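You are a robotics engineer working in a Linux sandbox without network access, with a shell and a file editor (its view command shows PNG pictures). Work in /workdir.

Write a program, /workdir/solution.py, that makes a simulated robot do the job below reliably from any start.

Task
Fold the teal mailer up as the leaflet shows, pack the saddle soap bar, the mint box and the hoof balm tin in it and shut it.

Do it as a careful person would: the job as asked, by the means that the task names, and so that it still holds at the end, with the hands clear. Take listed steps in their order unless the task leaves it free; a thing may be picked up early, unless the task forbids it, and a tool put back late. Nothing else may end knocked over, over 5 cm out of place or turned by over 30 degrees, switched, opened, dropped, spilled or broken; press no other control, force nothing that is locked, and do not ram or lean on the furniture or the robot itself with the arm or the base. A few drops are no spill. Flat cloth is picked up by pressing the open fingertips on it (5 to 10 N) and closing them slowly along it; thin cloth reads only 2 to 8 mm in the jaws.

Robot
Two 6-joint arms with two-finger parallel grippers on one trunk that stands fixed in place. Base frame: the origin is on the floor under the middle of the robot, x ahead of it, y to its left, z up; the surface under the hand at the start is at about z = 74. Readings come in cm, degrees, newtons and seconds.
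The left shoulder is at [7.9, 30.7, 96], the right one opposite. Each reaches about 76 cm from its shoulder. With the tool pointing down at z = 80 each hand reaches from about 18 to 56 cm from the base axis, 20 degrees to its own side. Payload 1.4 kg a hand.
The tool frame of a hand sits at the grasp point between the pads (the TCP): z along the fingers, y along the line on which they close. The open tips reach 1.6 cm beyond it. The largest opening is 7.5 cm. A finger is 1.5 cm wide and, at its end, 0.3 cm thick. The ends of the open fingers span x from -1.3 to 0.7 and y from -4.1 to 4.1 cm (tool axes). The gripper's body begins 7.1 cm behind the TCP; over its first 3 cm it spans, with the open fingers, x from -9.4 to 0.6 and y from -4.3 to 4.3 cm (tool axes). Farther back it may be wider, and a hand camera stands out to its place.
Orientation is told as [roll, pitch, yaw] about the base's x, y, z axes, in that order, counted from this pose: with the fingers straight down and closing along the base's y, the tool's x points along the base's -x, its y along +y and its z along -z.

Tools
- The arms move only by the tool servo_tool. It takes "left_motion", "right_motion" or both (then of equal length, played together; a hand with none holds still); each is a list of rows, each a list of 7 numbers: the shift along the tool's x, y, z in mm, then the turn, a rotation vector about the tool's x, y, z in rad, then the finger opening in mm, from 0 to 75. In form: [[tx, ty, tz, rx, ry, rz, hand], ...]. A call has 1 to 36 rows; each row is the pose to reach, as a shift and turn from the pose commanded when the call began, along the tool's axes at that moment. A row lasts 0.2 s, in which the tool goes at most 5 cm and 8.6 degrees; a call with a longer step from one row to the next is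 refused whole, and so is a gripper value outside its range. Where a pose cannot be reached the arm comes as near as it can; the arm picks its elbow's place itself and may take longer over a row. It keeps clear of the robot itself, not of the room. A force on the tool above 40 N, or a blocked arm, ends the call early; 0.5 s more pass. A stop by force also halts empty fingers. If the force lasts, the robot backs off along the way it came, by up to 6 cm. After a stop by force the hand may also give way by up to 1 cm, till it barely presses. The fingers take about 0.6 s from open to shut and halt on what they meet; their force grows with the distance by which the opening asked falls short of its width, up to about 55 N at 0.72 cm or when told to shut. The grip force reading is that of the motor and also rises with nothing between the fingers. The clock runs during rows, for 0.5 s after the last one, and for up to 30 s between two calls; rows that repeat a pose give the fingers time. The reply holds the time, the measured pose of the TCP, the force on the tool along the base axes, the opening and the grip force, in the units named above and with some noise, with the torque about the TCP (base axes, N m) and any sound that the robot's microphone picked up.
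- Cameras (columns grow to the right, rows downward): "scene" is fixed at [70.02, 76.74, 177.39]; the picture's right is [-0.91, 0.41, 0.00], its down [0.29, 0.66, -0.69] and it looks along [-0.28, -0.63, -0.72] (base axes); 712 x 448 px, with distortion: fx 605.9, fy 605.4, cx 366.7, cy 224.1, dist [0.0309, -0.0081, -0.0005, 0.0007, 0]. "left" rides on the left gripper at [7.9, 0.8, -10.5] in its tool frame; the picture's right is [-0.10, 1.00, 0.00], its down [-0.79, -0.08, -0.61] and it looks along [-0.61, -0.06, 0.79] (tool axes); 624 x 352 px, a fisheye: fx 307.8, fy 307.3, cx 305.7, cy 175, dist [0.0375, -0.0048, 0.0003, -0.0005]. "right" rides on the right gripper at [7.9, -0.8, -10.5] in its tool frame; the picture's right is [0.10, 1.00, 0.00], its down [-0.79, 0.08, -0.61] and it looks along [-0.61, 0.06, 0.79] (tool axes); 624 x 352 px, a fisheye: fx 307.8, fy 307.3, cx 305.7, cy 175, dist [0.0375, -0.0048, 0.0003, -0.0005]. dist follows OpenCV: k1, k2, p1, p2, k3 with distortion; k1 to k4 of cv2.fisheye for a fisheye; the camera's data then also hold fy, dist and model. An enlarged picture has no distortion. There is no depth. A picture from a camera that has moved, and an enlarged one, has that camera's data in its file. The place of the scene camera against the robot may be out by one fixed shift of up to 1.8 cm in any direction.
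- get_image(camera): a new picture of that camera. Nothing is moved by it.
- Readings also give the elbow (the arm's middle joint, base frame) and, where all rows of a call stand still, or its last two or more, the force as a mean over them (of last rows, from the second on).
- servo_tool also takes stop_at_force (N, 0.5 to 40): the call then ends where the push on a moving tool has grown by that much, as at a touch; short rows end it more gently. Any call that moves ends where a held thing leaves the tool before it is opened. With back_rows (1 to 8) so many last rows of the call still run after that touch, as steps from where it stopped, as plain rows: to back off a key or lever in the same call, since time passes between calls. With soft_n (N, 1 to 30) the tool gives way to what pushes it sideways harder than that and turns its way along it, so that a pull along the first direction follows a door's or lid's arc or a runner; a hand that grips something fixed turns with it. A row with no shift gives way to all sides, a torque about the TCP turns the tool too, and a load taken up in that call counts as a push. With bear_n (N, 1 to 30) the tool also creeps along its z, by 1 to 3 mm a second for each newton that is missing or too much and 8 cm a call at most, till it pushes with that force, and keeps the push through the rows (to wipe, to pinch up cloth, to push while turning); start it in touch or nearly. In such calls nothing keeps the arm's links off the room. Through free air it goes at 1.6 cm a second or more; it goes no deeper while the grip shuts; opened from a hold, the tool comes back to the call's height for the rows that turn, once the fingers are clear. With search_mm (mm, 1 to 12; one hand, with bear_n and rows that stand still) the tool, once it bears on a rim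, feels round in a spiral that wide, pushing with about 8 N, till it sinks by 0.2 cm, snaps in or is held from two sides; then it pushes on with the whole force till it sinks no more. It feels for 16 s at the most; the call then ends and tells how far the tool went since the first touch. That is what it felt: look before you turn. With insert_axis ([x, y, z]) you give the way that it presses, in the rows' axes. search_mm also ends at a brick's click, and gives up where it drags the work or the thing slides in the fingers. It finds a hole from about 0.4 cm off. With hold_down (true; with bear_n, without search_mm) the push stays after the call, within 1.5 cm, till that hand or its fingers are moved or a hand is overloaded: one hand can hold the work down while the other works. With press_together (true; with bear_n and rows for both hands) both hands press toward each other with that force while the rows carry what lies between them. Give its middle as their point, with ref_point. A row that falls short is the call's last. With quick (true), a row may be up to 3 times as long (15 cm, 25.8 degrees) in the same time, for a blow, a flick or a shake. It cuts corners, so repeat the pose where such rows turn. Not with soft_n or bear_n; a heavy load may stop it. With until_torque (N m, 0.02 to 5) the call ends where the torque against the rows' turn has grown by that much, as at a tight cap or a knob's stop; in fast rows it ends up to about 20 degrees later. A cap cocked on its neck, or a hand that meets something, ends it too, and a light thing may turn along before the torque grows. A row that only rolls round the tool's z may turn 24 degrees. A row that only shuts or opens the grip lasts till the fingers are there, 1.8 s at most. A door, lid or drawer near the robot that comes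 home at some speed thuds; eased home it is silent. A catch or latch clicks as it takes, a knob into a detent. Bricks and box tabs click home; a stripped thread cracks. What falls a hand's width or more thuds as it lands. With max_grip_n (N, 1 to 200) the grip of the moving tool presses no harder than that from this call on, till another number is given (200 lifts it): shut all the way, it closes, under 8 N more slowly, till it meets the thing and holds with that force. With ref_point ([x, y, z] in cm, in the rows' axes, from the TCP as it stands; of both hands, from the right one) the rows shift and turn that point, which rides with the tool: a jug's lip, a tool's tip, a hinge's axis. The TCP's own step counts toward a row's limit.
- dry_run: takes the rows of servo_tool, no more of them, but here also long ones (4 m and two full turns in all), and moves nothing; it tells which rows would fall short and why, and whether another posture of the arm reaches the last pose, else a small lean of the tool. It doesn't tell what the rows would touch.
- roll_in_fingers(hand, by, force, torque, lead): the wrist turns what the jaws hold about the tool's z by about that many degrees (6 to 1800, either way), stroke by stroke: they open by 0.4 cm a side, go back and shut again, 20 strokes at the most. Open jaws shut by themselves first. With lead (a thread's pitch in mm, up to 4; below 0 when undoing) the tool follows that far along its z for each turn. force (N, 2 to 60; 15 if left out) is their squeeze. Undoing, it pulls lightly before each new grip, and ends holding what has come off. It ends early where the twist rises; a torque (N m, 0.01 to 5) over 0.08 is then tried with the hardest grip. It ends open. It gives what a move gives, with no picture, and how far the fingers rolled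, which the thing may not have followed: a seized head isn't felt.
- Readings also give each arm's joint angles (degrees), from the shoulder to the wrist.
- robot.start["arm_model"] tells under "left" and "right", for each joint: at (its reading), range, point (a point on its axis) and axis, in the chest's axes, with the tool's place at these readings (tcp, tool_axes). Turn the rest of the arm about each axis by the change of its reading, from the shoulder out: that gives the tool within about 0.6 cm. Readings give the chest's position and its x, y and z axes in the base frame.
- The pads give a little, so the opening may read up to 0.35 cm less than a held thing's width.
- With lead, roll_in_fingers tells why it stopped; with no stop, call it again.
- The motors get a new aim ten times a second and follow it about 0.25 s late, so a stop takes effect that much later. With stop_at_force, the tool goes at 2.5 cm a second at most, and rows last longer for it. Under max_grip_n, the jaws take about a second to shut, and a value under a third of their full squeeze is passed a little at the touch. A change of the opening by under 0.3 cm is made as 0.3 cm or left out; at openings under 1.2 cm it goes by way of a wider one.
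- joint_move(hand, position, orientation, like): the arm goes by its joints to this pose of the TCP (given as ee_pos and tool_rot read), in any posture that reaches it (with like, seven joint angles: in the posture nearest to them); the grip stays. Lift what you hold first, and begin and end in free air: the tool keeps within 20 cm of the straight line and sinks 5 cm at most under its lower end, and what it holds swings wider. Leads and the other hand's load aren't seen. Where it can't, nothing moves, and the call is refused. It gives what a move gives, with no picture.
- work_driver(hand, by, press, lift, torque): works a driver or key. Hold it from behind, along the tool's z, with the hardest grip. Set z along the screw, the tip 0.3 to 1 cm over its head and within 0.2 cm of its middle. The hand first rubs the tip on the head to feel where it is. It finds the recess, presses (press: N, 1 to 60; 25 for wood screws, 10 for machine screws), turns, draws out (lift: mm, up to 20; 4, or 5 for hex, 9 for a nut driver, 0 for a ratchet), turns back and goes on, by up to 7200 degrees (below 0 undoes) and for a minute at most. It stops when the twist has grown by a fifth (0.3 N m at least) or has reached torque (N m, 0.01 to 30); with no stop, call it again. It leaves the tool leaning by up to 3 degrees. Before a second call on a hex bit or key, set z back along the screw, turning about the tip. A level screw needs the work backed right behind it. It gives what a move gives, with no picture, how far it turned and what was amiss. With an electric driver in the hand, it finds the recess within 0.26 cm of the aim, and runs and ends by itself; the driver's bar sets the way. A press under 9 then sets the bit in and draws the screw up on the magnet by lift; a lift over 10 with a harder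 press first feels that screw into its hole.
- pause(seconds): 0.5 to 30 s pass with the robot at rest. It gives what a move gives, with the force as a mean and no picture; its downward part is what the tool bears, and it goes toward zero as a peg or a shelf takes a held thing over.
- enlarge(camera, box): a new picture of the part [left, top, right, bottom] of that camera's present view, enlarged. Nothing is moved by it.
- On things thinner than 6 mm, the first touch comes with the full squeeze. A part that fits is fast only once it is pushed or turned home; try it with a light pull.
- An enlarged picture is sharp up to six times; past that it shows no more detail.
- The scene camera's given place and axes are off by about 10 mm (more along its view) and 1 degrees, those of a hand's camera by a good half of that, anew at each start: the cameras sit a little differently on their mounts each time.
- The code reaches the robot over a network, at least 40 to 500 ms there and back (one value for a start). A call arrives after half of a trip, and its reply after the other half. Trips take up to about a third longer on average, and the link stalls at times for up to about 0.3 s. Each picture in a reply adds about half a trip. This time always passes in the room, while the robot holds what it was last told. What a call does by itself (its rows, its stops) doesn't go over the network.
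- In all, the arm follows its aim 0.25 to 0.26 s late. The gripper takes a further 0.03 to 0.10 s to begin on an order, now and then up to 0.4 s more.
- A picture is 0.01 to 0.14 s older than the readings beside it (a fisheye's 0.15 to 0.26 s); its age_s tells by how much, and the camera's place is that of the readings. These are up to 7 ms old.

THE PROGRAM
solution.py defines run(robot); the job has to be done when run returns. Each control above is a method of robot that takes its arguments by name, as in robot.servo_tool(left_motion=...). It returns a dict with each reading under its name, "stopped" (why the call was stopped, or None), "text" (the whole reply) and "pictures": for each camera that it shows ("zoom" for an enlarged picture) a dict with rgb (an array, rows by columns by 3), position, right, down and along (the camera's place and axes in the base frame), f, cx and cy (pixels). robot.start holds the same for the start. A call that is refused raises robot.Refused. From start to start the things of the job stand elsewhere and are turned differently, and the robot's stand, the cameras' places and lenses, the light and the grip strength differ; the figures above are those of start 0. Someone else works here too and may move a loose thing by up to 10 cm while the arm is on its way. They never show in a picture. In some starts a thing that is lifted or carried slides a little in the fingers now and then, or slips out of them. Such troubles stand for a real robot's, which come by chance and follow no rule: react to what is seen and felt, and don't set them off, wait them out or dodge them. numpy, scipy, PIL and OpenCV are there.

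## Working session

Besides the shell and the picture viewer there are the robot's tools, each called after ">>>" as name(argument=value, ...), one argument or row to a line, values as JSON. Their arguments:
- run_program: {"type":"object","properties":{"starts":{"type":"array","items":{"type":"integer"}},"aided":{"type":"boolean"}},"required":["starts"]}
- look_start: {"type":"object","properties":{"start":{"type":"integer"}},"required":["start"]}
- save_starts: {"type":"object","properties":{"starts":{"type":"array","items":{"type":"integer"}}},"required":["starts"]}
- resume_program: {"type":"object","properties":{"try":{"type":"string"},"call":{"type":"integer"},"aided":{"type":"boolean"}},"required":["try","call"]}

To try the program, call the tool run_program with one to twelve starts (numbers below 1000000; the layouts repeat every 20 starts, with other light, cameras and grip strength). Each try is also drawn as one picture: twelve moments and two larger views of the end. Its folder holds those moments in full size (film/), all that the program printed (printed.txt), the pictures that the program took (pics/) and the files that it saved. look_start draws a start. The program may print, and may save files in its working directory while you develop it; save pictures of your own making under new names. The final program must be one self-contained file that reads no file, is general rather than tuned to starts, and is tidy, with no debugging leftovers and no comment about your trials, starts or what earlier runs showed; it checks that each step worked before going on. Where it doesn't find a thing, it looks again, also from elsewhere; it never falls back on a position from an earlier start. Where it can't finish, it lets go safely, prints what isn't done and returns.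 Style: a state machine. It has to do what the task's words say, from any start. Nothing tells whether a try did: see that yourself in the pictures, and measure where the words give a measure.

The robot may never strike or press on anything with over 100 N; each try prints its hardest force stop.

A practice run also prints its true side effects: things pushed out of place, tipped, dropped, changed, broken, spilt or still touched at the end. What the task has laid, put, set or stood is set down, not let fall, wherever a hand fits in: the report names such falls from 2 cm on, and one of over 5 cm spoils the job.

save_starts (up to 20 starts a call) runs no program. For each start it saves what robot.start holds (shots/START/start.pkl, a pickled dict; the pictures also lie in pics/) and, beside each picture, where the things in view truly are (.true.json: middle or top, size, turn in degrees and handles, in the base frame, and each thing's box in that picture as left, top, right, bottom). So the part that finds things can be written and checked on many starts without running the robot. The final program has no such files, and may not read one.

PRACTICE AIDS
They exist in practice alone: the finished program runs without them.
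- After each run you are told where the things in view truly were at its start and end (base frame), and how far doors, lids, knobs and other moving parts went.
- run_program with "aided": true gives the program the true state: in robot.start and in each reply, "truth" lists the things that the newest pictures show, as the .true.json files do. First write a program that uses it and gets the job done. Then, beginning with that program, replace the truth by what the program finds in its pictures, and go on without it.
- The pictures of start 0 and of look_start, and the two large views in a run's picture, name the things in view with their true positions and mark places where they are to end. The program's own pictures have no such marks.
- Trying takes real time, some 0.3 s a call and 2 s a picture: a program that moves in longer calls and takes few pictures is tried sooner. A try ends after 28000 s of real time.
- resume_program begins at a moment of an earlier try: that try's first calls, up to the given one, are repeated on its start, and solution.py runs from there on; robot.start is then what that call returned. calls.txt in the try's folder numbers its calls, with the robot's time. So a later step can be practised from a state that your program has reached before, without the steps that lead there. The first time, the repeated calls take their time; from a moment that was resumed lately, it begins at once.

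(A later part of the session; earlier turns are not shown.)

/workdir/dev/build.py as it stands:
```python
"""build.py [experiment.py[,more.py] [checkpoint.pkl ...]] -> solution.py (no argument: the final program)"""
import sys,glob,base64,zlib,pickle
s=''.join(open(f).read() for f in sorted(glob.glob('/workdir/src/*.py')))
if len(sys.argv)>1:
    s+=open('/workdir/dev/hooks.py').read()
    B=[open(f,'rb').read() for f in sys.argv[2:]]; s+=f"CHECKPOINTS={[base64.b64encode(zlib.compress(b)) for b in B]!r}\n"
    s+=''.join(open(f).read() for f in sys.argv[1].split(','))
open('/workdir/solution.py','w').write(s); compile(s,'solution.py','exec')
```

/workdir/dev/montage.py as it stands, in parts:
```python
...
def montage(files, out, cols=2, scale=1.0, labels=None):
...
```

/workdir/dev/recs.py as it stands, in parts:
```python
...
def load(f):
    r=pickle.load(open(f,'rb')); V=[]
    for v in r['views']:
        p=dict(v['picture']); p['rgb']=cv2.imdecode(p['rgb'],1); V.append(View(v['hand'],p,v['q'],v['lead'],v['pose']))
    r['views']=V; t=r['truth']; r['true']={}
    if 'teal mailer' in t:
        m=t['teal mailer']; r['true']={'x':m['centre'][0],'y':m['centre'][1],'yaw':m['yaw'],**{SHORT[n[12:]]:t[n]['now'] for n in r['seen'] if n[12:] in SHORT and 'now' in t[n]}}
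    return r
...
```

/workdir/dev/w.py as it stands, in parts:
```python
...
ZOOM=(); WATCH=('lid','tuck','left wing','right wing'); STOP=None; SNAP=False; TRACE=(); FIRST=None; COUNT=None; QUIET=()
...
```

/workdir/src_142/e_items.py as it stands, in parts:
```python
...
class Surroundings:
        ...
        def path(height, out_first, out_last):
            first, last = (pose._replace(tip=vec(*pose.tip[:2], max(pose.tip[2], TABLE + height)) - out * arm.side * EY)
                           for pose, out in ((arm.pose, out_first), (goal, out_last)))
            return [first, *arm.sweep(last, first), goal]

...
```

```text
truly, at the end (base frame, cm): teal mailer right wall top middle [39.1, -9.3, 80.5], turned to 81.9 degrees (shut 90.0, open 0.0); teal mailer left wall top middle [39.8, 8.7, 80.5], turned to 81.8 degrees (shut 90.0, open 0.0); teal mailer right lid wing middle [39.3, -8.5, 77.9], turned to 89.4 degrees (shut 90.0, open 0.0); teal mailer right outer wall middle [39.1, -9.7, 77.3], turned to 89.6 degrees (shut 90.0, open 0.0); teal mailer right inner wall middle [39.1, -9.0, 77.5], turned to 97.4 degrees (shut 90.0, open 0.0); teal mailer left lid wing middle [39.9, 7.8, 77.9], turned to 91.5 degrees (shut 90.0, open 0.0); teal mailer left outer wall middle [39.8, 9.0, 77.3], turned to 89.6 degrees (shut 90.0, open 0.0); teal mailer left inner wall middle [39.8, 8.3, 77.5], turned to 97.5 degrees (shut 90.0, open 0.0); teal mailer lid middle [39.5, -0.3, 80.2], turned to 91.4 degrees (shut 90.0, open 0.0); teal mailer front wall middle [34.2, -0.1, 77.3], turned to 89.2 degrees (shut 90.0, open 0.0); teal mailer back wall middle [44.5, -0.5, 77.3], turned to 91.2 degrees (shut 90.0, open 0.0); mailer leaflet middle [73.5, -11.6, 87.3], turned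 -93.0 degrees
truly, parts that move: teal mailer left front ear turns from 90 (shut) to 0 (open) degrees: -0 at the start, -27.9 to 169.6 on the way, 89.5 at the end; teal mailer left outer wall turns from 90 (shut) to 0 (open) degrees: -0 at the start, -0 to 90.6 on the way, 89.6 at the end; teal mailer left wall top turns from 90 (shut) to 0 (open) degrees: -0 at the start, -0 to 99.3 on the way, 81.8 at the end; teal mailer left inner wall turns from 90 (shut) to 0 (open) degrees: -0 at the start, -0 to 103.4 on the way, 97.5 at the end; teal mailer front wall turns from 90 (shut) to 0 (open) degrees: 0 at the start, 0 to 146.7 on the way, 89.2 at the end; teal mailer left back ear turns from 90 (shut) to 0 (open) degrees: 0 at the start, -76.2 to 171.8 on the way, 89.5 at the end; teal mailer right outer wall turns from 90 (shut) to 0 (open) degrees: -0 at the start, -0 to 90.5 on the way, 89.6 at the end; teal mailer right back ear turns from 90 (shut) to 0 (open) degrees: 0 at the start, -76.2 to 152.3 on the way, 89.5 at the end
survey
shift
shift
calibrate
crease
shift
back wall
front wall
ears left
back upright
ears right
back upright
shift
side right
side left
pack saddle soap bar
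  setback: stopped in row 1 (left hand): the held thing left the tool; the commanded pose is now the measured one
look
pack saddle soap bar
pack mint box
pack hoof balm tin
tuck
wing right
square wing left
close
The mailer is folded, packed and shut.

start 125: the program ran to its end; ended at 1247 s after 471 calls; force stops 0; side effects: none; picture: runs/142_start125/film.png
truly, at the start (base frame, cm): teal mailer middle [28.3, 13.3, 74.1], turned -108.0 degrees; saddle soap bar middle [25.3, 42.3, 74.9], turned 120.0 degrees; teal mailer inside top [28.7, 13.2, 74.3], turned -108.0 degrees; mint box middle [46.2, 44.2, 74.8], turned 177.0 degrees; hoof balm tin middle [38.7, -12.9, 74.9], turned -73.0 degrees; teal mailer right outer wall middle [24.4, 1.4, 74.1], turned to -0.0 degrees (shut 90.0, open 0.0); teal mailer right wall top middle [23.3, -1.9, 74.1], turned to -0.0 degrees (shut 90.0, open 0.0); teal mailer right back ear middle [32.6, 0.0, 74.1], turned to 0.0 degrees (shut 90.0, open 0.0); teal mailer right front ear middle [17.1, 5.2, 74.1], turned to -0.0 degrees (shut 90.0, open 0.0); teal mailer right inner wall middle [22.3, -5.1, 74.1], turned to -0.0 degrees (shut 90.0, open 0.0); teal mailer back wall middle [36.2, 10.7, 74.1], turned to -0.0 degrees (shut 90.0, open 0.0); teal mailer front wall middle [20.5, 15.9, 74.1], turned to 0.0 degrees (shut 90.0, open 0.0); teal mailer right lid wing middle [40.6, -1.9, 74.1], turned to 0.0 degrees (shut 90.0, open 0.0); teal mailer left front ear middle [24.1, 26.5, 74.1], turned to -0.0 degrees (shut 90.0, open 0.0); teal mailer left inner wall middle [34.4, 31.7, 74.1], turned to -0.0 degrees (shut 90.0, open 0.0); teal mailer lid middle [44.0, 8.1, 74.1], turned to -0.0 degrees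 (shut 90.0, open 0.0)
truly, at the end (base frame, cm): teal mailer right wall top middle [39.7, -9.3, 80.5], turned to 81.7 degrees (shut 90.0, open 0.0); teal mailer left wall top middle [39.8, 8.7, 80.5], turned to 82.0 degrees (shut 90.0, open 0.0); teal mailer right lid wing middle [39.8, -8.5, 77.9], turned to 90.1 degrees (shut 90.0, open 0.0); teal mailer right outer wall middle [39.7, -9.7, 77.3], turned to 89.6 degrees (shut 90.0, open 0.0); teal mailer left lid wing middle [40.0, 7.7, 77.9], turned to 93.8 degrees (shut 90.0, open 0.0); teal mailer left outer wall middle [39.8, 9.0, 77.3], turned to 89.6 degrees (shut 90.0, open 0.0); teal mailer right inner wall middle [39.7, -8.9, 77.5], turned to 97.6 degrees (shut 90.0, open 0.0); teal mailer left inner wall middle [39.8, 8.3, 77.5], turned to 97.3 degrees (shut 90.0, open 0.0); teal mailer lid middle [39.8, -0.3, 80.2], turned to 91.4 degrees (shut 90.0, open 0.0); teal mailer front wall middle [34.6, -0.3, 77.3], turned to 89.2 degrees (shut 90.0, open 0.0); mailer leaflet middle [73.8, 5.1, 87.3], turned -91.0 degrees
truly, parts that move: teal mailer right outer wall turns from 90 (shut) to 0 (open) degrees: -0 at the start, -0 to 90.4 on the way, 89.6 at the end; teal mailer right wall top turns from 90 (shut) to 0 (open) degrees: -0 at the start, -0 to 99.8 on the way, 81.7 at the end; teal mailer right back ear turns from 90 (shut) to 0 (open) degrees: 0 at the start, -76.2 to 150.9 on the way, 89.5 at the end; teal mailer right front ear turns from 90 (shut) to 0 (open) degrees: -0 at the start, -46.5 to 163.4 on the way, 89.5 at the end; teal mailer right inner wall turns from 90 (shut) to 0 (open) degrees: -0 at the start, -0 to 104.8 on the way, 97.6 at the end; teal mailer back wall turns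 from 90 (shut) to 0 (open) degrees: -0 at the start, -0.1 to 160.5 on the way, 91.2 at the end; teal mailer front wall turns from 90 (shut) to 0 (open) degrees: 0 at the start, 0 to 151.7 on the way, 89.2 at the end; teal mailer right lid wing turns from 90 (shut) to 0 (open) degrees: 0 at the start, 0 to 168.8 on the way, 90.1 at the end
survey
park hoof balm tin
shift
shift
calibrate
crease
shift
back wall
front wall
ears left
back upright
ears right
back upright
side right
shift
side left
pack saddle soap bar
pack mint box
pack hoof balm tin
shift
tuck
wing right
wing right
square wing left
square wing right
close
The mailer is folded, packed and shut.

start 126: the program ran to its end; ended at 1183 s after 417 calls; force stops 0; side effects: none; picture: runs/142_start126/film.png
truly, at the start (base frame, cm): teal mailer middle [37.4, 12.2, 74.1], turned -78.0 degrees; saddle soap bar middle [50.7, 35.1, 74.9], turned -104.0 degrees; teal mailer inside top [37.8, 12.3, 74.3], turned -78.0 degrees; mint box middle [44.7, 51.2, 74.8], turned -71.0 degrees; hoof balm tin middle [58.2, -5.8, 74.9], turned -14.0 degrees; teal mailer left wall top middle [34.1, 27.9, 74.1], turned to -0.0 degrees (shut 90.0, open 0.0); teal mailer right front ear middle [31.8, -0.5, 74.1], turned to -0.0 degrees (shut 90.0, open 0.0); teal mailer left front ear middle [27.1, 21.5, 74.1], turned to -0.0 degrees (shut 90.0, open 0.0); teal mailer left outer wall middle [34.8, 24.4, 74.1], turned to -0.0 degrees (shut 90.0, open 0.0); teal mailer left inner wall middle [33.3, 31.2, 74.1], turned to -0.0 degrees (shut 90.0, open 0.0); teal mailer front wall middle [29.3, 10.5, 74.1], turned to 0.0 degrees (shut 90.0, open 0.0); teal mailer right outer wall middle [40.1, 0.0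, 74.1], turned to -0.0 degrees (shut 90.0, open 0.0); teal mailer left back ear middle [43.0, 24.9, 74.1], turned to 0.0 degrees (shut 90.0, open 0.0); teal mailer right wall top middle [40.8, -3.4, 74.1], turned to -0.0 degrees (shut 90.0, open 0.0); teal mailer right inner wall middle [41.5, -6.7, 74.1], turned to -0.0 degrees (shut 90.0, open 0.0); teal mailer back wall middle [45.6, 14.0, 74.1], turned to -0.0 degrees (shut 90.0, open 0.0)
truly, at the end (base frame, cm): teal mailer right wall top middle [38.7, -10.3, 80.5], turned to 81.3 degrees (shut 90.0, open 0.0); teal mailer left wall top middle [39.2, 7.7, 80.5], turned to 80.4 degrees (shut 90.0, open 0.0); teal mailer right lid wing middle [38.8, -9.5, 77.9], turned to 90.0 degrees (shut 90.0, open 0.0); teal mailer right outer wall middle [38.6, -10.7, 77.3], turned to 89.6 degrees (shut 90.0, open 0.0); teal mailer right inner wall middle [38.7, -9.9, 77.5], turned to 97.9 degrees (shut 90.0, open 0.0); teal mailer left lid wing middle [39.4, 6.9, 77.9], turned to 89.1 degrees (shut 90.0, open 0.0); teal mailer left outer wall middle [39.2, 8.0, 77.3], turned to 89.6 degrees (shut 90.0, open 0.0); teal mailer left inner wall middle [39.2, 7.3, 77.5], turned to 98.9 degrees (shut 90.0, open 0.0); teal mailer lid middle [39.0, -1.3, 80.2], turned to 91.5 degrees (shut 90.0, open 0.0); teal mailer front wall middle [33.8, -1.1, 77.3], turned to 89.2 degrees (shut 90.0, open 0.0)
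truly, parts that move: teal mailer left wall top turns from 90 (shut) to 0 (open) degrees: -0 at the start, -0 to 98.2 on the way, 80.4 at the end; teal mailer right front ear turns from 90 (shut) to 0 (open) degrees: -0 at the start, -34.9 to 165.4 on the way, 89.5 at the end; teal mailer left front ear turns from 90 (shut) to 0 (open) degrees: -0 at the start, -34.9 to 164.9 on the way, 89.5 at the end; teal mailer left outer wall turns from 90 (shut) to 0 (open) degrees: -0 at the start, -0 to 90.5 on the way, 89.6 at the end; teal mailer left inner wall turns from 90 (shut) to 0 (open) degrees: -0 at the start, -0 to 106.1 on the way, 98.9 at the end; teal mailer front wall turns from 90 (shut) to 0 (open) degrees: 0 at the start, 0 to 148.7 on the way, 89.2 at the end; teal mailer right outer wall turns from 90 (shut) to 0 (open) degrees: -0 at the start, -0 to 90.4 on the way, 89.6 at the end; teal mailer left back ear turns from 90 (shut) to 0 (open) degrees: 0 at the start, -75.8 to 167.3 on the way, 89.5 at the end
survey
park hoof balm tin
shift
shift
calibrate
crease
back wall
front wall
ears left
back upright
ears right
back upright
side right
shift
side left
pack saddle soap bar
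pack mint box
pack hoof balm tin
tuck
wing right
close
The mailer is folded, packed and shut.

start 127: the program ran to its end; ended at 1180 s after 432 calls; force stops 0; side effects: none; picture: runs/142_start127/film.png
truly, at the start (base frame, cm): teal mailer middle [38.3, -1.0, 74.1], turned -90.0 degrees; saddle soap bar middle [64.7, 21.2, 74.9], turned -48.0 degrees; teal mailer inside top [38.7, -1.0, 74.3], turned -90.0 degrees; mint box middle [52.5, 30.1, 74.8], turned 78.0 degrees; hoof balm tin middle [36.5, -51.7, 74.9], turned 162.0 degrees; teal mailer right inner wall middle [38.2, -20.4, 74.1], turned to -0.0 degrees (shut 90.0, open 0.0); teal mailer right wall top middle [38.2, -17.0, 74.1], turned to -0.0 degrees (shut 90.0, open 0.0); teal mailer right outer wall middle [38.2, -13.5, 74.1], turned to -0.0 degrees (shut 90.0, open 0.0); teal mailer right front ear middle [30.0, -12.2, 74.1], turned to -0.0 degrees (shut 90.0, open 0.0); teal mailer right back ear middle [46.4, -12.3, 74.1], turned to 0.0 degrees (shut 90.0, open 0.0); teal mailer front wall middle [30.0, -1.0, 74.1], turned to 0.0 degrees (shut 90.0, open 0.0); teal mailer right lid wing middle [54.6, -11.6, 74.1], turned to 0.0 degrees (shut 90.0, open 0.0); teal mailer back wall middle [46.6, -1.0, 74.1], turned to -0.0 degrees (shut 90.0, open 0.0); teal mailer lid middle [54.7, -1.1, 74.1], turned to -0.0 degrees (shut 90.0, open 0.0); teal mailer left front ear middle [30.2, 10.3, 74.1], turned to -0.0 degrees (shut 90.0, open 0.0); teal mailer left outer wall middle [38.3, 11.5, 74.1], turned to -0.0 degrees (shut 90.0, open 0.0)
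truly, at the end (base frame, cm): teal mailer right wall top middle [38.9, -10.5, 80.5], turned to 80.1 degrees (shut 90.0, open 0.0); teal mailer left wall top middle [38.5, 7.5, 80.5], turned to 84.2 degrees (shut 90.0, open 0.0); teal mailer left lid wing middle [38.7, 6.7, 77.9], turned to 90.0 degrees (shut 90.0, open 0.0); teal mailer left outer wall middle [38.5, 7.9, 77.3], turned to 89.6 degrees (shut 90.0, open 0.0); teal mailer right outer wall middle [38.9, -10.8, 77.3], turned to 89.6 degrees (shut 90.0, open 0.0); teal mailer right inner wall middle [38.9, -10.1, 77.5], turned to 99.1 degrees (shut 90.0, open 0.0); teal mailer left inner wall middle [38.5, 7.1, 77.5], turned to 95.1 degrees (shut 90.0, open 0.0); teal mailer lid middle [38.7, -1.5, 80.2], turned to 91.4 degrees (shut 90.0, open 0.0); teal mailer front wall middle [33.5, -1.6, 77.3], turned to 89.2 degrees (shut 90.0, open 0.0); teal mailer tuck flap middle [33.8, -1.6, 77.2], turned to 88.2 degrees (shut 90.0, open 0.0); teal mailer back wall middle [43.8, -1.4, 77.3], turned to 91.2 degrees (shut 90.0, open 0.0)
truly, parts that move: teal mailer right inner wall turns from 90 (shut) to 0 (open) degrees: -0 at the start, -0 to 107 on the way, 99.1 at the end; teal mailer right wall top turns from 90 (shut) to 0 (open) degrees: -0 at the start, -0 to 99.5 on the way, 80.1 at the end; teal mailer right outer wall turns from 90 (shut) to 0 (open) degrees: -0 at the start, -0 to 90.4 on the way, 89.6 at the end; teal mailer right front ear turns from 90 (shut) to 0 (open) degrees: -0 at the start, -45 to 171.9 on the way, 89.5 at the end; teal mailer right back ear turns from 90 (shut) to 0 (open) degrees: 0 at the start, -75.6 to 153.9 on the way, 89.5 at the end; teal mailer front wall turns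 from 90 (shut) to 0 (open) degrees: 0 at the start, 0 to 151.3 on the way, 89.2 at the end; teal mailer right lid wing turns from 90 (shut) to 0 (open) degrees: 0 at the start, 0 to 153.8 on the way, 89.1 at the end; teal mailer back wall turns from 90 (shut) to 0 (open) degrees: -0 at the start, -0.2 to 160.3 on the way, 91.2 at the end
survey
calibrate
crease
back wall
front wall
ears left
back upright
ears right
back upright
side right
shift
side left
side left
pack saddle soap bar
shift
pack mint box
pack hoof balm tin
tuck
wing right
square wing left
close
The mailer is folded, packed and shut.
```

```bash
cd /workdir; cmp solution.py final_142.py && cmp solution.py runs/142_start127/solution.py && echo "solution.py == run 142"
ls runs/142_start116/film; ls runs/142_start116/pics | tail -12; cat dev/montage.py
```

```text
solution.py == run 142
00_0s.png
01_48s.png
02_88s.png
03_139s.png
04_204s.png
05_289s.png
06_463s.png
07_656s.png
08_877s.png
09_1032s.png
10_1209s.png
11_1406s.png
548_left.json
548_left.png
549_right.json
549_right.png
558_left.json
558_left.png
559_right.json
559_right.png
573_left.json
573_left.png
574_right.json
574_right.png
import sys, cv2, numpy as np
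def montage(files, out, cols=2, scale=1.0, labels=None):
    ims=[cv2.imread(f) if isinstance(f,str) else f for f in files]
    h=max(i.shape[0] for i in ims); w=max(i.shape[1] for i in ims)
    rows=(len(ims)+cols-1)//cols
    M=np.zeros((rows*h,cols*w,3),np.uint8)
    for k,i in enumerate(ims):
        r,c=divmod(k,cols)
        M[r*h:r*h+i.shape[0],c*w:c*w+i.shape[1]]=i
        lab=labels[k] if labels else (files[k][-30:] if isinstance(files[k],str) else str(k))
        cv2.putText(M,lab,(c*w+4,r*h+16),0,0.5,(0,0,0),3); cv2.putText(M,lab,(c*w+4,r*h+16),0,0.5,(255,255,255),1)
    if scale!=1: M=cv2.resize(M,None,fx=scale,fy=scale,interpolation=cv2.INTER_AREA if scale<1 else cv2.INTER_CUBIC)
    cv2.imwrite(out,M)
if __name__=='__main__':
    montage(sys.argv[4:],sys.argv[1],int(sys.argv[2]),float(sys.argv[3]))
```

View /workdir/runs/142_start117/film.png

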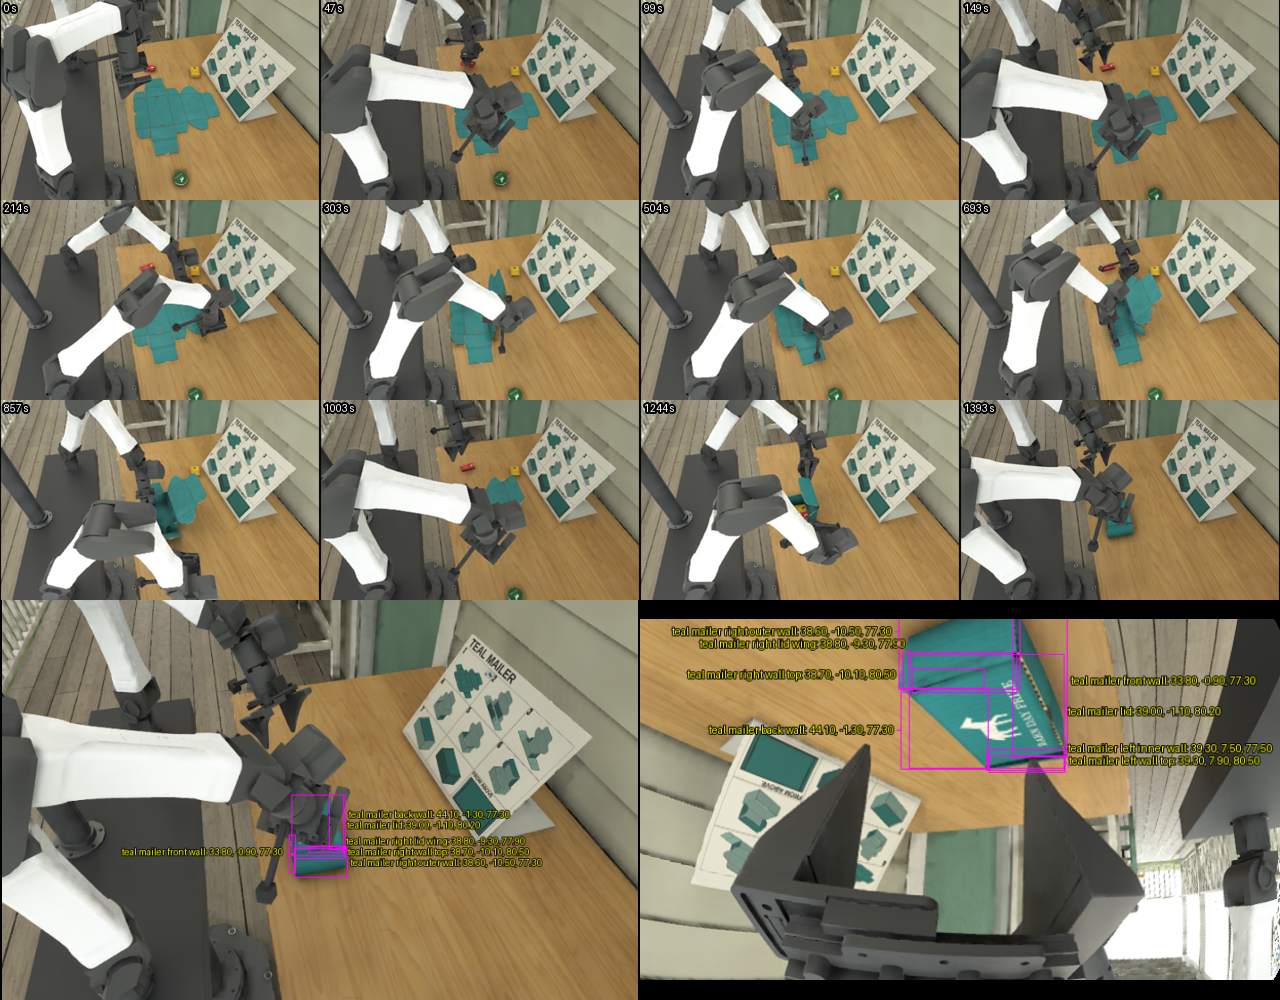

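```bash
cd /workdir; cat > dev/ends.py <<'P'
"""ends.py RUN: last look into the box and the last picture of every start"""
import sys,glob,json,cv2,numpy as np
sys.path.insert(0,'/workdir/dev'); from montage import montage
ims=[];lab=[]
for r in sorted(glob.glob(f'/workdir/runs/{sys.argv[1]}_start*')):
    P=sorted(p for p in glob.glob(r+'/pics/*.png') if 'scene' not in p and 'zoom' not in p)
    def pose(p):
        j=json.load(open(p[:-3]+'json')); j=j.get('camera',j) if isinstance(j.get('camera'),dict) else j
        return np.array(j['position']),np.array(j['along'])
    top=[p for p in P if abs(pose(p)[0][1])<11 and pose(p)[0][2]>95 and abs(pose(p)[1][1])<.2][-1]
    s=r.split('start')[-1]
    ims+=[cv2.imread(top)[20:300,130:490],cv2.imread(P[-1])[0:280,170:530]]; lab+=[s+' packed',s+' end']
montage(ims,'/workdir/view/ends.png',6,0.62,lab)
P
python3 dev/ends.py 142; head -c 400 runs/142_start116/pics/574_right.json
```

```text
{"position": [25.96, -31.82, 97.06], "right": [-0.8812, 0.4691, -0.0581], "down": [0.0966, 0.2992, 0.9493], "along": [0.4628, 0.8309, -0.309], "f": 307.8, "cx": 305.7, "cy": 175.0, "fy": 307.3, "dist": [0.0375, -0.0048, 0.0003, -0.0005], "model": "fisheye", "age_s": 0.191}
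```

View /workdir/view/ends.png

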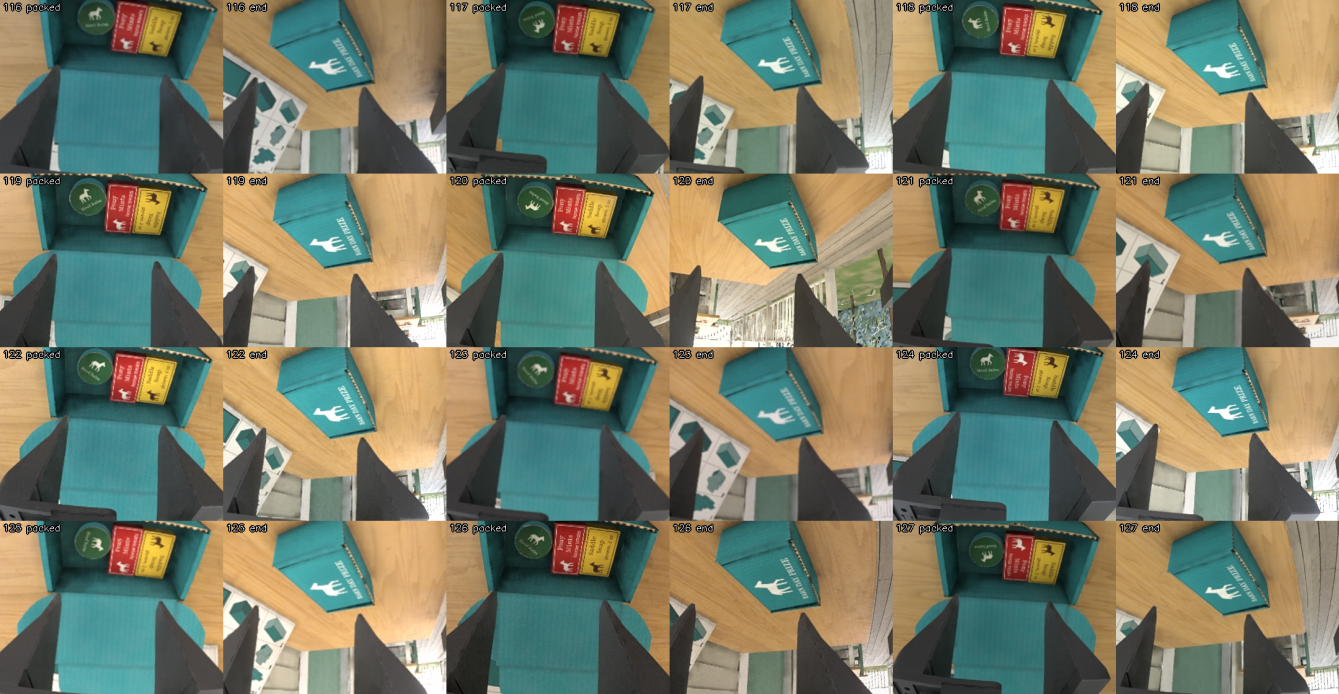

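```bash
cd /workdir
cat > dev/o.py <<'P'
TRACE=('roll_side','lock_side','palm_side','bend_front_wall'); QUIET=('clasp','pinch','tilt'); SNAP='z'; ZOOM=((0,1,5),13); WATCH=('back','front','right outer','right top','right inner','right back ear','left back ear','left outer','left top','left inner','right front ear','left front ear')
STOP=('pack',)
P
python3 dev/build.py dev/w.py,dev/o.py
```

```text
(no output)
```

>>> run_program(
  starts=[116,117,122,123,127],
  aided=true,
)

```text
start 116: the program ran to its end; ended at 1164 s after 477 calls; force stops 0; side effects: none; picture: runs/143_start116/film.png
truly, at the start (base frame, cm): teal mailer middle [29.5, 11.4, 74.1], turned -124.0 degrees; saddle soap bar middle [51.0, 24.5, 74.9], turned 101.0 degrees; teal mailer inside top [29.8, 11.2, 74.3], turned -124.0 degrees; mint box middle [41.8, 37.1, 74.8], turned -127.0 degrees; hoof balm tin middle [41.0, -31.8, 74.9], turned 4.0 degrees; teal mailer left inner wall middle [40.3, 27.5, 74.1], turned to -0.0 degrees (shut 90.0, open 0.0); teal mailer left wall top middle [38.4, 24.7, 74.1], turned to -0.0 degrees (shut 90.0, open 0.0); teal mailer left front ear middle [29.0, 25.3, 74.1], turned to -0.0 degrees (shut 90.0, open 0.0); teal mailer left outer wall middle [36.4, 21.8, 74.1], turned to -0.0 degrees (shut 90.0, open 0.0); teal mailer right back ear middle [29.9, -2.5, 74.1], turned to 0.0 degrees (shut 90.0, open 0.0); teal mailer right outer wall middle [22.5, 1.0, 74.1], turned to -0.0 degrees (shut 90.0, open 0.0); teal mailer right wall top middle [20.5, -1.9, 74.1], turned to -0.0 degrees (shut 90.0, open 0.0); teal mailer right inner wall middle [18.6, -4.7, 74.1], turned to -0.0 degrees (shut 90.0, open 0.0); teal mailer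 right lid wing middle [37.2, -6.5, 74.1], turned to 0.0 degrees (shut 90.0, open 0.0); teal mailer left back ear middle [42.5, 16.2, 74.1], turned to 0.0 degrees (shut 90.0, open 0.0); teal mailer back wall middle [36.4, 6.8, 74.1], turned to -0.0 degrees (shut 90.0, open 0.0)
truly, at the end (base frame, cm): teal mailer middle [36.9, -5.9, 74.1], turned -92.0 degrees; saddle soap bar middle [50.1, 25.0, 74.9], turned 174.0 degrees; teal mailer inside top [37.3, -5.9, 74.3], turned -92.0 degrees; mint box middle [41.8, 37.1, 74.8], turned -127.0 degrees; hoof balm tin middle [48.1, -29.2, 74.9], turned 10.0 degrees; teal mailer right wall top middle [36.6, -14.9, 80.5], turned to 83.9 degrees (shut 90.0, open 0.0); teal mailer left wall top middle [37.3, 3.2, 80.5], turned to 81.2 degrees (shut 90.0, open 0.0); teal mailer right lid wing middle [45.2, -16.7, 84.0], turned to 9.0 degrees (shut 90.0, open 0.0); teal mailer left lid wing middle [45.9, 4.2, 84.3], turned to 16.7 degrees (shut 90.0, open 0.0); teal mailer right outer wall middle [36.5, -15.2, 77.3], turned to 89.6 degrees (shut 90.0, open 0.0); teal mailer right inner wall middle [36.6, -14.5, 77.5], turned to 95.4 degrees (shut 90.0, open 0.0); teal mailer left outer wall middle [37.4, 3.5, 77.3], turned to 89.6 degrees (shut 90.0, open 0.0); teal mailer left inner wall middle [37.3, 2.8, 77.5], turned to 98.1 degrees (shut 90.0, open 0.0); teal mailer front wall middle [31.8, -5.6, 77.3], turned to 89.2 degrees (shut 90.0, open 0.0); teal mailer lid middle [45.9, -6.2, 83.8], turned to -47.1 degrees (shut 90.0, open 0.0); teal mailer back wall middle [42.1, -6.1, 77.3], turned to 89.1 degrees (shut 90.0, open 0.0)
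truly, parts that move: teal mailer left inner wall turns from 90 (shut) to 0 (open) degrees: -0 at the start, -0 to 109.6 on the way, 98.1 at the end; teal mailer left wall top turns from 90 (shut) to 0 (open) degrees: -0 at the start, -0.1 to 96.9 on the way, 81.2 at the end; teal mailer left front ear turns from 90 (shut) to 0 (open) degrees: -0 at the start, -28.1 to 165.8 on the way, 89.5 at the end; teal mailer left outer wall turns from 90 (shut) to 0 (open) degrees: -0 at the start, -0 to 90.7 on the way, 89.6 at the end; teal mailer right back ear turns from 90 (shut) to 0 (open) degrees: 0 at the start, -70.6 to 159.2 on the way, 89.4 at the end; teal mailer right outer wall turns from 90 (shut) to 0 (open) degrees: -0 at the start, -0 to 90.6 on the way, 89.6 at the end; teal mailer right wall top turns from 90 (shut) to 0 (open) degrees: -0 at the start, -0.1 to 89.9 on the way, 83.9 at the end; teal mailer right inner wall turns from 90 (shut) to 0 (open) degrees: -0 at the start, -0 to 117.4 on the way, 95.4 at the end

start 117: the program ran to its end; ended at 846 s after 341 calls; force stops 0; side effects: none; picture: runs/143_start117/film.png
truly, at the start (base frame, cm): teal mailer middle [41.3, 3.2, 74.1], turned -95.0 degrees; saddle soap bar middle [66.3, 24.6, 74.9], turned -105.0 degrees; teal mailer inside top [41.7, 3.1, 74.3], turned -95.0 degrees; mint box middle [42.4, 34.7, 74.8], turned 145.0 degrees; hoof balm tin middle [41.2, -30.2, 74.9], turned -155.0 degrees; teal mailer left front ear middle [34.1, 15.1, 74.1], turned to -0.0 degrees (shut 90.0, open 0.0); teal mailer left inner wall middle [43.0, 22.5, 74.1], turned to -0.0 degrees (shut 90.0, open 0.0); teal mailer left wall top middle [42.7, 19.1, 74.1], turned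 to -0.0 degrees (shut 90.0, open 0.0); teal mailer left outer wall middle [42.4, 15.6, 74.1], turned to -0.0 degrees (shut 90.0, open 0.0); teal mailer right front ear middle [32.2, -7.3, 74.1], turned to -0.0 degrees (shut 90.0, open 0.0); teal mailer front wall middle [33.1, 3.9, 74.1], turned to 0.0 degrees (shut 90.0, open 0.0); teal mailer right outer wall middle [40.2, -9.3, 74.1], turned to -0.0 degrees (shut 90.0, open 0.0); teal mailer right wall top middle [39.9, -12.8, 74.1], turned to -0.0 degrees (shut 90.0, open 0.0); teal mailer left back ear middle [50.4, 13.7, 74.1], turned to 0.0 degrees (shut 90.0, open 0.0); teal mailer right inner wall middle [39.6, -16.1, 74.1], turned to -0.0 degrees (shut 90.0, open 0.0); teal mailer right back ear middle [48.5, -8.7, 74.1], turned to 0.0 degrees (shut 90.0, open 0.0)
truly, at the end (base frame, cm): teal mailer middle [39.9, -1.2, 74.1], turned -92.0 degrees; saddle soap bar middle [66.3, 24.6, 74.9], turned -105.0 degrees; teal mailer inside top [40.3, -1.2, 74.3], turned -92.0 degrees; mint box middle [42.4, 35.0, 74.8], turned -172.0 degrees; hoof balm tin middle [38.9, -36.7, 74.9], turned 151.0 degrees; teal mailer left wall top middle [40.2, 7.8, 80.5], turned to 84.9 degrees (shut 90.0, open 0.0); teal mailer right wall top middle [39.7, -10.2, 80.5], turned to 80.5 degrees (shut 90.0, open 0.0); teal mailer right lid wing middle [48.4, -11.9, 84.0], turned to 8.2 degrees (shut 90.0, open 0.0); teal mailer left lid wing middle [49.2, 9.1, 83.8], turned to 1.1 degrees (shut 90.0, open 0.0); teal mailer left outer wall middle [40.2, 8.2, 77.3], turned to 89.6 degrees (shut 90.0, open 0.0); teal mailer right outer wall middle [39.7, -10.5, 77.3], turned to 89.6 degrees (shut 90.0, open 0.0); teal mailer left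 inner wall middle [40.2, 7.5, 77.4], turned to 94.5 degrees (shut 90.0, open 0.0); teal mailer right inner wall middle [39.7, -9.8, 77.5], turned to 98.8 degrees (shut 90.0, open 0.0); teal mailer left back ear middle [43.1, 7.8, 77.2], turned to 89.4 degrees (shut 90.0, open 0.0); teal mailer front wall middle [34.8, -1.0, 77.3], turned to 89.9 degrees (shut 90.0, open 0.0); teal mailer lid middle [48.9, -1.4, 83.8], turned to -47.6 degrees (shut 90.0, open 0.0)
truly, parts that move: teal mailer left front ear turns from 90 (shut) to 0 (open) degrees: -0 at the start, -48.2 to 167.7 on the way, 89.4 at the end; teal mailer left inner wall turns from 90 (shut) to 0 (open) degrees: -0 at the start, -0 to 106.7 on the way, 94.5 at the end; teal mailer left wall top turns from 90 (shut) to 0 (open) degrees: -0 at the start, -0 to 99.3 on the way, 84.9 at the end; teal mailer left outer wall turns from 90 (shut) to 0 (open) degrees: -0 at the start, -0 to 90.6 on the way, 89.6 at the end; teal mailer right front ear turns from 90 (shut) to 0 (open) degrees: -0 at the start, -48.2 to 168.3 on the way, 89.5 at the end; teal mailer front wall turns from 90 (shut) to 0 (open) degrees: 0 at the start, 0 to 152.2 on the way, 89.9 at the end; teal mailer right outer wall turns from 90 (shut) to 0 (open) degrees: -0 at the start, -0.1 to 90.5 on the way, 89.6 at the end; teal mailer right wall top turns from 90 (shut) to 0 (open) degrees: -0 at the start, -0 to 99.6 on the way, 80.5 at the end

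start 122: the program ran to its end; ended at 2221 s after 431 calls; force stops 0; side effects: none; picture: runs/143_start122/film.png
truly, at the start (base frame, cm): teal mailer middle [34.2, 9.2, 74.1], turned -88.0 degrees; saddle soap bar middle [41.1, 51.0, 74.9], turned 147.0 degrees; teal mailer inside top [34.6, 9.2, 74.3], turned -88.0 degrees; mint box middle [48.9, 35.1, 74.8], turned 125.0 degrees; hoof balm tin middle [42.7, -18.8, 74.9], turned -44.0 degrees; teal mailer right front ear middle [26.5, -2.4, 74.1], turned to -0.0 degrees (shut 90.0, open 0.0); teal mailer right outer wall middle [34.7, -3.3, 74.1], turned to -0.0 degrees (shut 90.0, open 0.0); teal mailer left inner wall middle [33.5, 28.5, 74.1], turned to -0.0 degrees (shut 90.0, open 0.0); teal mailer right wall top middle [34.8, -6.8, 74.1], turned to -0.0 degrees (shut 90.0, open 0.0); teal mailer front wall middle [26.0, 8.8, 74.1], turned to 0.0 degrees (shut 90.0, open 0.0); teal mailer left wall top middle [33.6, 25.1, 74.1], turned to -0.0 degrees (shut 90.0, open 0.0); teal mailer right inner wall middle [35.0, -10.2, 74.1], turned to -0.0 degrees (shut 90.0, open 0.0); teal mailer left outer wall middle [33.8, 21.6, 74.1], turned to -0.0 degrees (shut 90.0, open 0.0); teal mailer right back ear middle [42.8, -1.8, 74.1], turned to 0.0 degrees (shut 90.0, open 0.0); teal mailer left back ear middle [42.0, 20.7, 74.1], turned to 0.0 degrees (shut 90.0, open 0.0); teal mailer left front ear middle [25.7, 20.1, 74.1], turned to -0.0 degrees (shut 90.0, open 0.0)
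truly, at the end (base frame, cm): teal mailer middle [37.2, 0.2, 82.9], turned -71.0 degrees; saddle soap bar middle [41.1, 51.0, 74.9], turned 147.0 degrees; teal mailer inside top [37.6, 0.2, 83.0], turned -71.0 degrees; mint box middle [48.9, 35.1, 74.8], turned 125.0 degrees; hoof balm tin middle [49.0, -28.1, 74.9], turned -29.0 degrees; teal mailer left inner wall middle [35.1, 6.2, 101.2], turned to -0.5 degrees (shut 90.0, open 0.0); teal mailer left wall top middle [35.5, 5.1, 98.0], turned to -0.4 degrees (shut 90.0, open 0.0); teal mailer left outer wall middle [35.8, 4.1, 94.7], turned to 0.7 degrees (shut 90.0, open 0.0); teal mailer left front ear middle [34.3, -0.8, 92.2], turned to 96.8 degrees (shut 90.0, open 0.0); teal mailer left back ear middle [40.0, 1.2, 92.3], turned to 93.9 degrees (shut 90.0, open 0.0); teal mailer front wall middle [33.1, -4.3, 83.9], turned to 87.3 degrees (shut 90.0, open 0.0); teal mailer left lid wing middle [47.7, -2.0, 95.9], turned to 0.5 degrees (shut 90.0, open 0.0); teal mailer lid middle [48.8, -5.2, 86.0], turned to -49.2 degrees (shut 90.0, open 0.0); teal mailer back wall middle [43.1, -0.9, 83.9], turned to 87.9 degrees (shut 90.0, open 0.0); teal mailer right wall top middle [40.0, -8.3, 76.5], turned to 79.7 degrees (shut 90.0, open 0.0); teal mailer right inner wall middle [39.1, -5.5, 75.8], turned to 99.6 degrees (shut 90.0, open 0.0)
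truly, parts that move: teal mailer right front ear turns from 90 (shut) to 0 (open) degrees: -0 at the start, -28.3 to 166.5 on the way, 89.4 at the end; teal mailer right outer wall turns from 90 (shut) to 0 (open) degrees: -0 at the start, -0 to 90.8 on the way, 89.6 at the end; teal mailer left inner wall turns from 90 (shut) to 0 (open) degrees: -0 at the start, -3.6 to 0.2 on the way, -0.5 at the end; teal mailer right wall top turns from 90 (shut) to 0 (open) degrees: -0 at the start, -0 to 95.8 on the way, 79.7 at the end; teal mailer front wall turns from 90 (shut) to 0 (open) degrees: 0 at the start, 0 to 147.2 on the way, 87.3 at the end; teal mailer left wall top turns from 90 (shut) to 0 (open) degrees: -0 at the start, -4.2 to 0.4 on the way, -0.4 at the end; teal mailer right inner wall turns from 90 (shut) to 0 (open) degrees: -0 at the start, -0 to 101.4 on the way, 99.6 at the end; teal mailer left outer wall turns from 90 (shut) to 0 (open) degrees: -0 at the start, -0 to 4.3 on the way, 0.7 at the end

start 123: the program ran to its end; ended at 895 s after 328 calls; force stops 1, the hardest at 40 N; side effects: none; picture: runs/143_start123/film.png
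truly, at the start (base frame, cm): teal mailer middle [25.2, 0.0, 74.1], turned -106.0 degrees; saddle soap bar middle [54.7, 31.5, 74.9], turned -75.0 degrees; teal mailer inside top [25.6, -0.1, 74.3], turned -106.0 degrees; mint box middle [48.2, 19.9, 74.8], turned 176.0 degrees; hoof balm tin middle [27.1, -41.9, 74.9], turned -137.0 degrees; teal mailer right back ear middle [29.9, -13.1, 74.1], turned to 0.0 degrees (shut 90.0, open 0.0); teal mailer right lid wing middle [38.0, -14.7, 74.1], turned to 0.0 degrees (shut 90.0, open 0.0); teal mailer right outer wall middle [21.7, -12.0, 74.1], turned to -0.0 degrees (shut 90.0, open 0.0); teal mailer right wall top middle [20.7, -15.4, 74.1], turned to -0.0 degrees (shut 90.0, open 0.0); teal mailer back wall middle [33.2, -2.4, 74.1], turned to -0.0 degrees (shut 90.0, open 0.0); teal mailer right inner wall middle [19.8, -18.6, 74.1], turned to -0.0 degrees (shut 90.0, open 0.0); teal mailer lid middle [41.0, -4.6, 74.1], turned to -0.0 degrees (shut 90.0, open 0.0); teal mailer right front ear middle [14.2, -8.6, 74.1], turned to -0.0 degrees (shut 90.0, open 0.0); teal mailer tuck flap middle [48.4, -6.8, 74.1], turned to -0.0 degrees (shut 90.0, open 0.0); teal mailer front wall middle [17.2, 2.3, 74.1], turned to 0.0 degrees (shut 90.0, open 0.0); teal mailer left back ear middle [36.1, 8.5, 74.1], turned to 0.0 degrees (shut 90.0, open 0.0)
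truly, at the end (base frame, cm): teal mailer middle [36.4, -4.5, 74.1], turned -89.0 degrees; saddle soap bar middle [54.7, 31.5, 74.9], turned -75.0 degrees; teal mailer inside top [36.8, -4.5, 74.3], turned -89.0 degrees; mint box middle [50.9, 20.0, 74.8], turned 167.0 degrees; hoof balm tin middle [27.1, -41.9, 74.9], turned -137.0 degrees; teal mailer left front ear middle [33.3, 4.1, 77.2], turned to 96.5 degrees (shut 90.0, open 0.0); teal mailer left lid wing middle [45.1, 6.1, 83.9], turned to 1.0 degrees (shut 90.0, open 0.0); teal mailer right front ear middle [29.6, -15.0, 77.1], turned to -52.0 degrees (shut 90.0, open 0.0); teal mailer right lid wing middle [45.3, -14.9, 84.0], turned to 6.0 degrees (shut 90.0, open 0.0); teal mailer left back ear middle [39.2, 4.3, 77.2], turned to 94.3 degrees (shut 90.0, open 0.0); teal mailer right back ear middle [39.5, -13.4, 77.2], turned to 93.5 degrees (shut 90.0, open 0.0); teal mailer left wall top middle [36.2, 11.4, 74.2], turned to 0.3 degrees (shut 90.0, open 0.0); teal mailer left outer wall middle [36.3, 8.0, 74.2], turned to 0.3 degrees (shut 90.0, open 0.0); teal mailer left inner wall middle [36.1, 14.8, 74.2], turned to 0.2 degrees (shut 90.0, open 0.0); teal mailer right wall top middle [36.7, -20.5, 74.2], turned to 0.1 degrees (shut 90.0, open 0.0); teal mailer right outer wall middle [36.6, -17.0, 74.2], turned to 0.4 degrees (shut 90.0, open 0.0)
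truly, parts that move: teal mailer right back ear turns from 90 (shut) to 0 (open) degrees: 0 at the start, -73.7 to 158.1 on the way, 93.5 at the end; teal mailer right lid wing turns from 90 (shut) to 0 (open) degrees: 0 at the start, 0 to 22.4 on the way, 6 at the end; teal mailer right outer wall turns from 90 (shut) to 0 (open) degrees: -0 at the start, -0.1 to 3.4 on the way, 0.4 at the end; teal mailer right wall top turns from 90 (shut) to 0 (open) degrees: -0 at the start, -0 to 0.2 on the way, 0.1 at the end; teal mailer back wall turns from 90 (shut) to 0 (open) degrees: -0 at the start, -0.1 to 159.7 on the way, 89.5 at the end; teal mailer right inner wall turns from 90 (shut) to 0 (open) degrees: -0 at the start, -0 to -0 on the way, -0 at the end; teal mailer lid turns from 90 (shut) to 0 (open) degrees: -0 at the start, -86.7 to 2.8 on the way, -46.5 at the end; teal mailer right front ear turns from 90 (shut) to 0 (open) degrees: -0 at the start, -99.6 to -0 on the way, -52 at the end

start 127: the program ran to its end; ended at 742 s after 295 calls; force stops 0; side effects: none; picture: runs/143_start127/film.png
truly, at the start (base frame, cm): teal mailer middle [38.3, -1.0, 74.1], turned -90.0 degrees; saddle soap bar middle [64.7, 21.2, 74.9], turned -48.0 degrees; teal mailer inside top [38.7, -1.0, 74.3], turned -90.0 degrees; mint box middle [52.5, 30.1, 74.8], turned 78.0 degrees; hoof balm tin middle [36.5, -51.7, 74.9], turned 162.0 degrees; teal mailer right inner wall middle [38.2, -20.4, 74.1], turned to -0.0 degrees (shut 90.0, open 0.0); teal mailer right wall top middle [38.2, -17.0, 74.1], turned to -0.0 degrees (shut 90.0, open 0.0); teal mailer right outer wall middle [38.2, -13.5, 74.1], turned to -0.0 degrees (shut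 90.0, open 0.0); teal mailer right front ear middle [30.0, -12.2, 74.1], turned to -0.0 degrees (shut 90.0, open 0.0); teal mailer right back ear middle [46.4, -12.3, 74.1], turned to 0.0 degrees (shut 90.0, open 0.0); teal mailer front wall middle [30.0, -1.0, 74.1], turned to 0.0 degrees (shut 90.0, open 0.0); teal mailer right lid wing middle [54.6, -11.6, 74.1], turned to 0.0 degrees (shut 90.0, open 0.0); teal mailer back wall middle [46.6, -1.0, 74.1], turned to -0.0 degrees (shut 90.0, open 0.0); teal mailer lid middle [54.7, -1.1, 74.1], turned to -0.0 degrees (shut 90.0, open 0.0); teal mailer left front ear middle [30.2, 10.3, 74.1], turned to -0.0 degrees (shut 90.0, open 0.0); teal mailer left outer wall middle [38.3, 11.5, 74.1], turned to -0.0 degrees (shut 90.0, open 0.0)
truly, at the end (base frame, cm): teal mailer middle [39.5, -0.9, 74.1], turned -92.0 degrees; saddle soap bar middle [64.7, 21.2, 74.9], turned -48.0 degrees; teal mailer inside top [39.9, -0.9, 74.3], turned -92.0 degrees; mint box middle [52.5, 30.1, 74.8], turned 78.0 degrees; hoof balm tin middle [36.5, -51.7, 74.9], turned 162.0 degrees; teal mailer right wall top middle [39.3, -9.9, 80.5], turned to 86.8 degrees (shut 90.0, open 0.0); teal mailer left wall top middle [39.8, 8.1, 80.5], turned to 81.1 degrees (shut 90.0, open 0.0); teal mailer right lid wing middle [48.1, -11.6, 83.9], turned to 5.8 degrees (shut 90.0, open 0.0); teal mailer right outer wall middle [39.3, -10.3, 77.3], turned to 89.6 degrees (shut 90.0, open 0.0); teal mailer right inner wall middle [39.3, -9.5, 77.4], turned to 92.5 degrees (shut 90.0, open 0.0); teal mailer left front ear middle [36.9, 8.2, 77.2], turned to 89.5 degrees (shut 90.0, open 0.0); teal mailer left lid wing middle [48.8, 9.3, 83.7],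 turned to 0.2 degrees (shut 90.0, open 0.0); teal mailer left outer wall middle [39.8, 8.4, 77.3], turned to 89.6 degrees (shut 90.0, open 0.0); teal mailer left inner wall middle [39.8, 7.7, 77.5], turned to 98.2 degrees (shut 90.0, open 0.0); teal mailer right back ear middle [42.2, -10.0, 77.2], turned to 89.4 degrees (shut 90.0, open 0.0); teal mailer front wall middle [34.4, -0.8, 77.3], turned to 90.1 degrees (shut 90.0, open 0.0)
truly, parts that move: teal mailer right inner wall turns from 90 (shut) to 0 (open) degrees: -0 at the start, -0 to 108.3 on the way, 92.5 at the end; teal mailer right wall top turns from 90 (shut) to 0 (open) degrees: -0 at the start, -0 to 99.5 on the way, 86.8 at the end; teal mailer right outer wall turns from 90 (shut) to 0 (open) degrees: -0 at the start, -0 to 90.5 on the way, 89.6 at the end; teal mailer right front ear turns from 90 (shut) to 0 (open) degrees: -0 at the start, -48.5 to 171.4 on the way, 89.4 at the end; teal mailer right back ear turns from 90 (shut) to 0 (open) degrees: 0 at the start, -74.8 to 157.5 on the way, 89.4 at the end; teal mailer front wall turns from 90 (shut) to 0 (open) degrees: 0 at the start, 0 to 152.2 on the way, 90.1 at the end; teal mailer right lid wing turns from 90 (shut) to 0 (open) degrees: 0 at the start, 0 to 23.7 on the way, 5.8 at the end; teal mailer back wall turns from 90 (shut) to 0 (open) degrees: -0 at the start, -0.1 to 160.1 on the way, 89.1 at the end
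```

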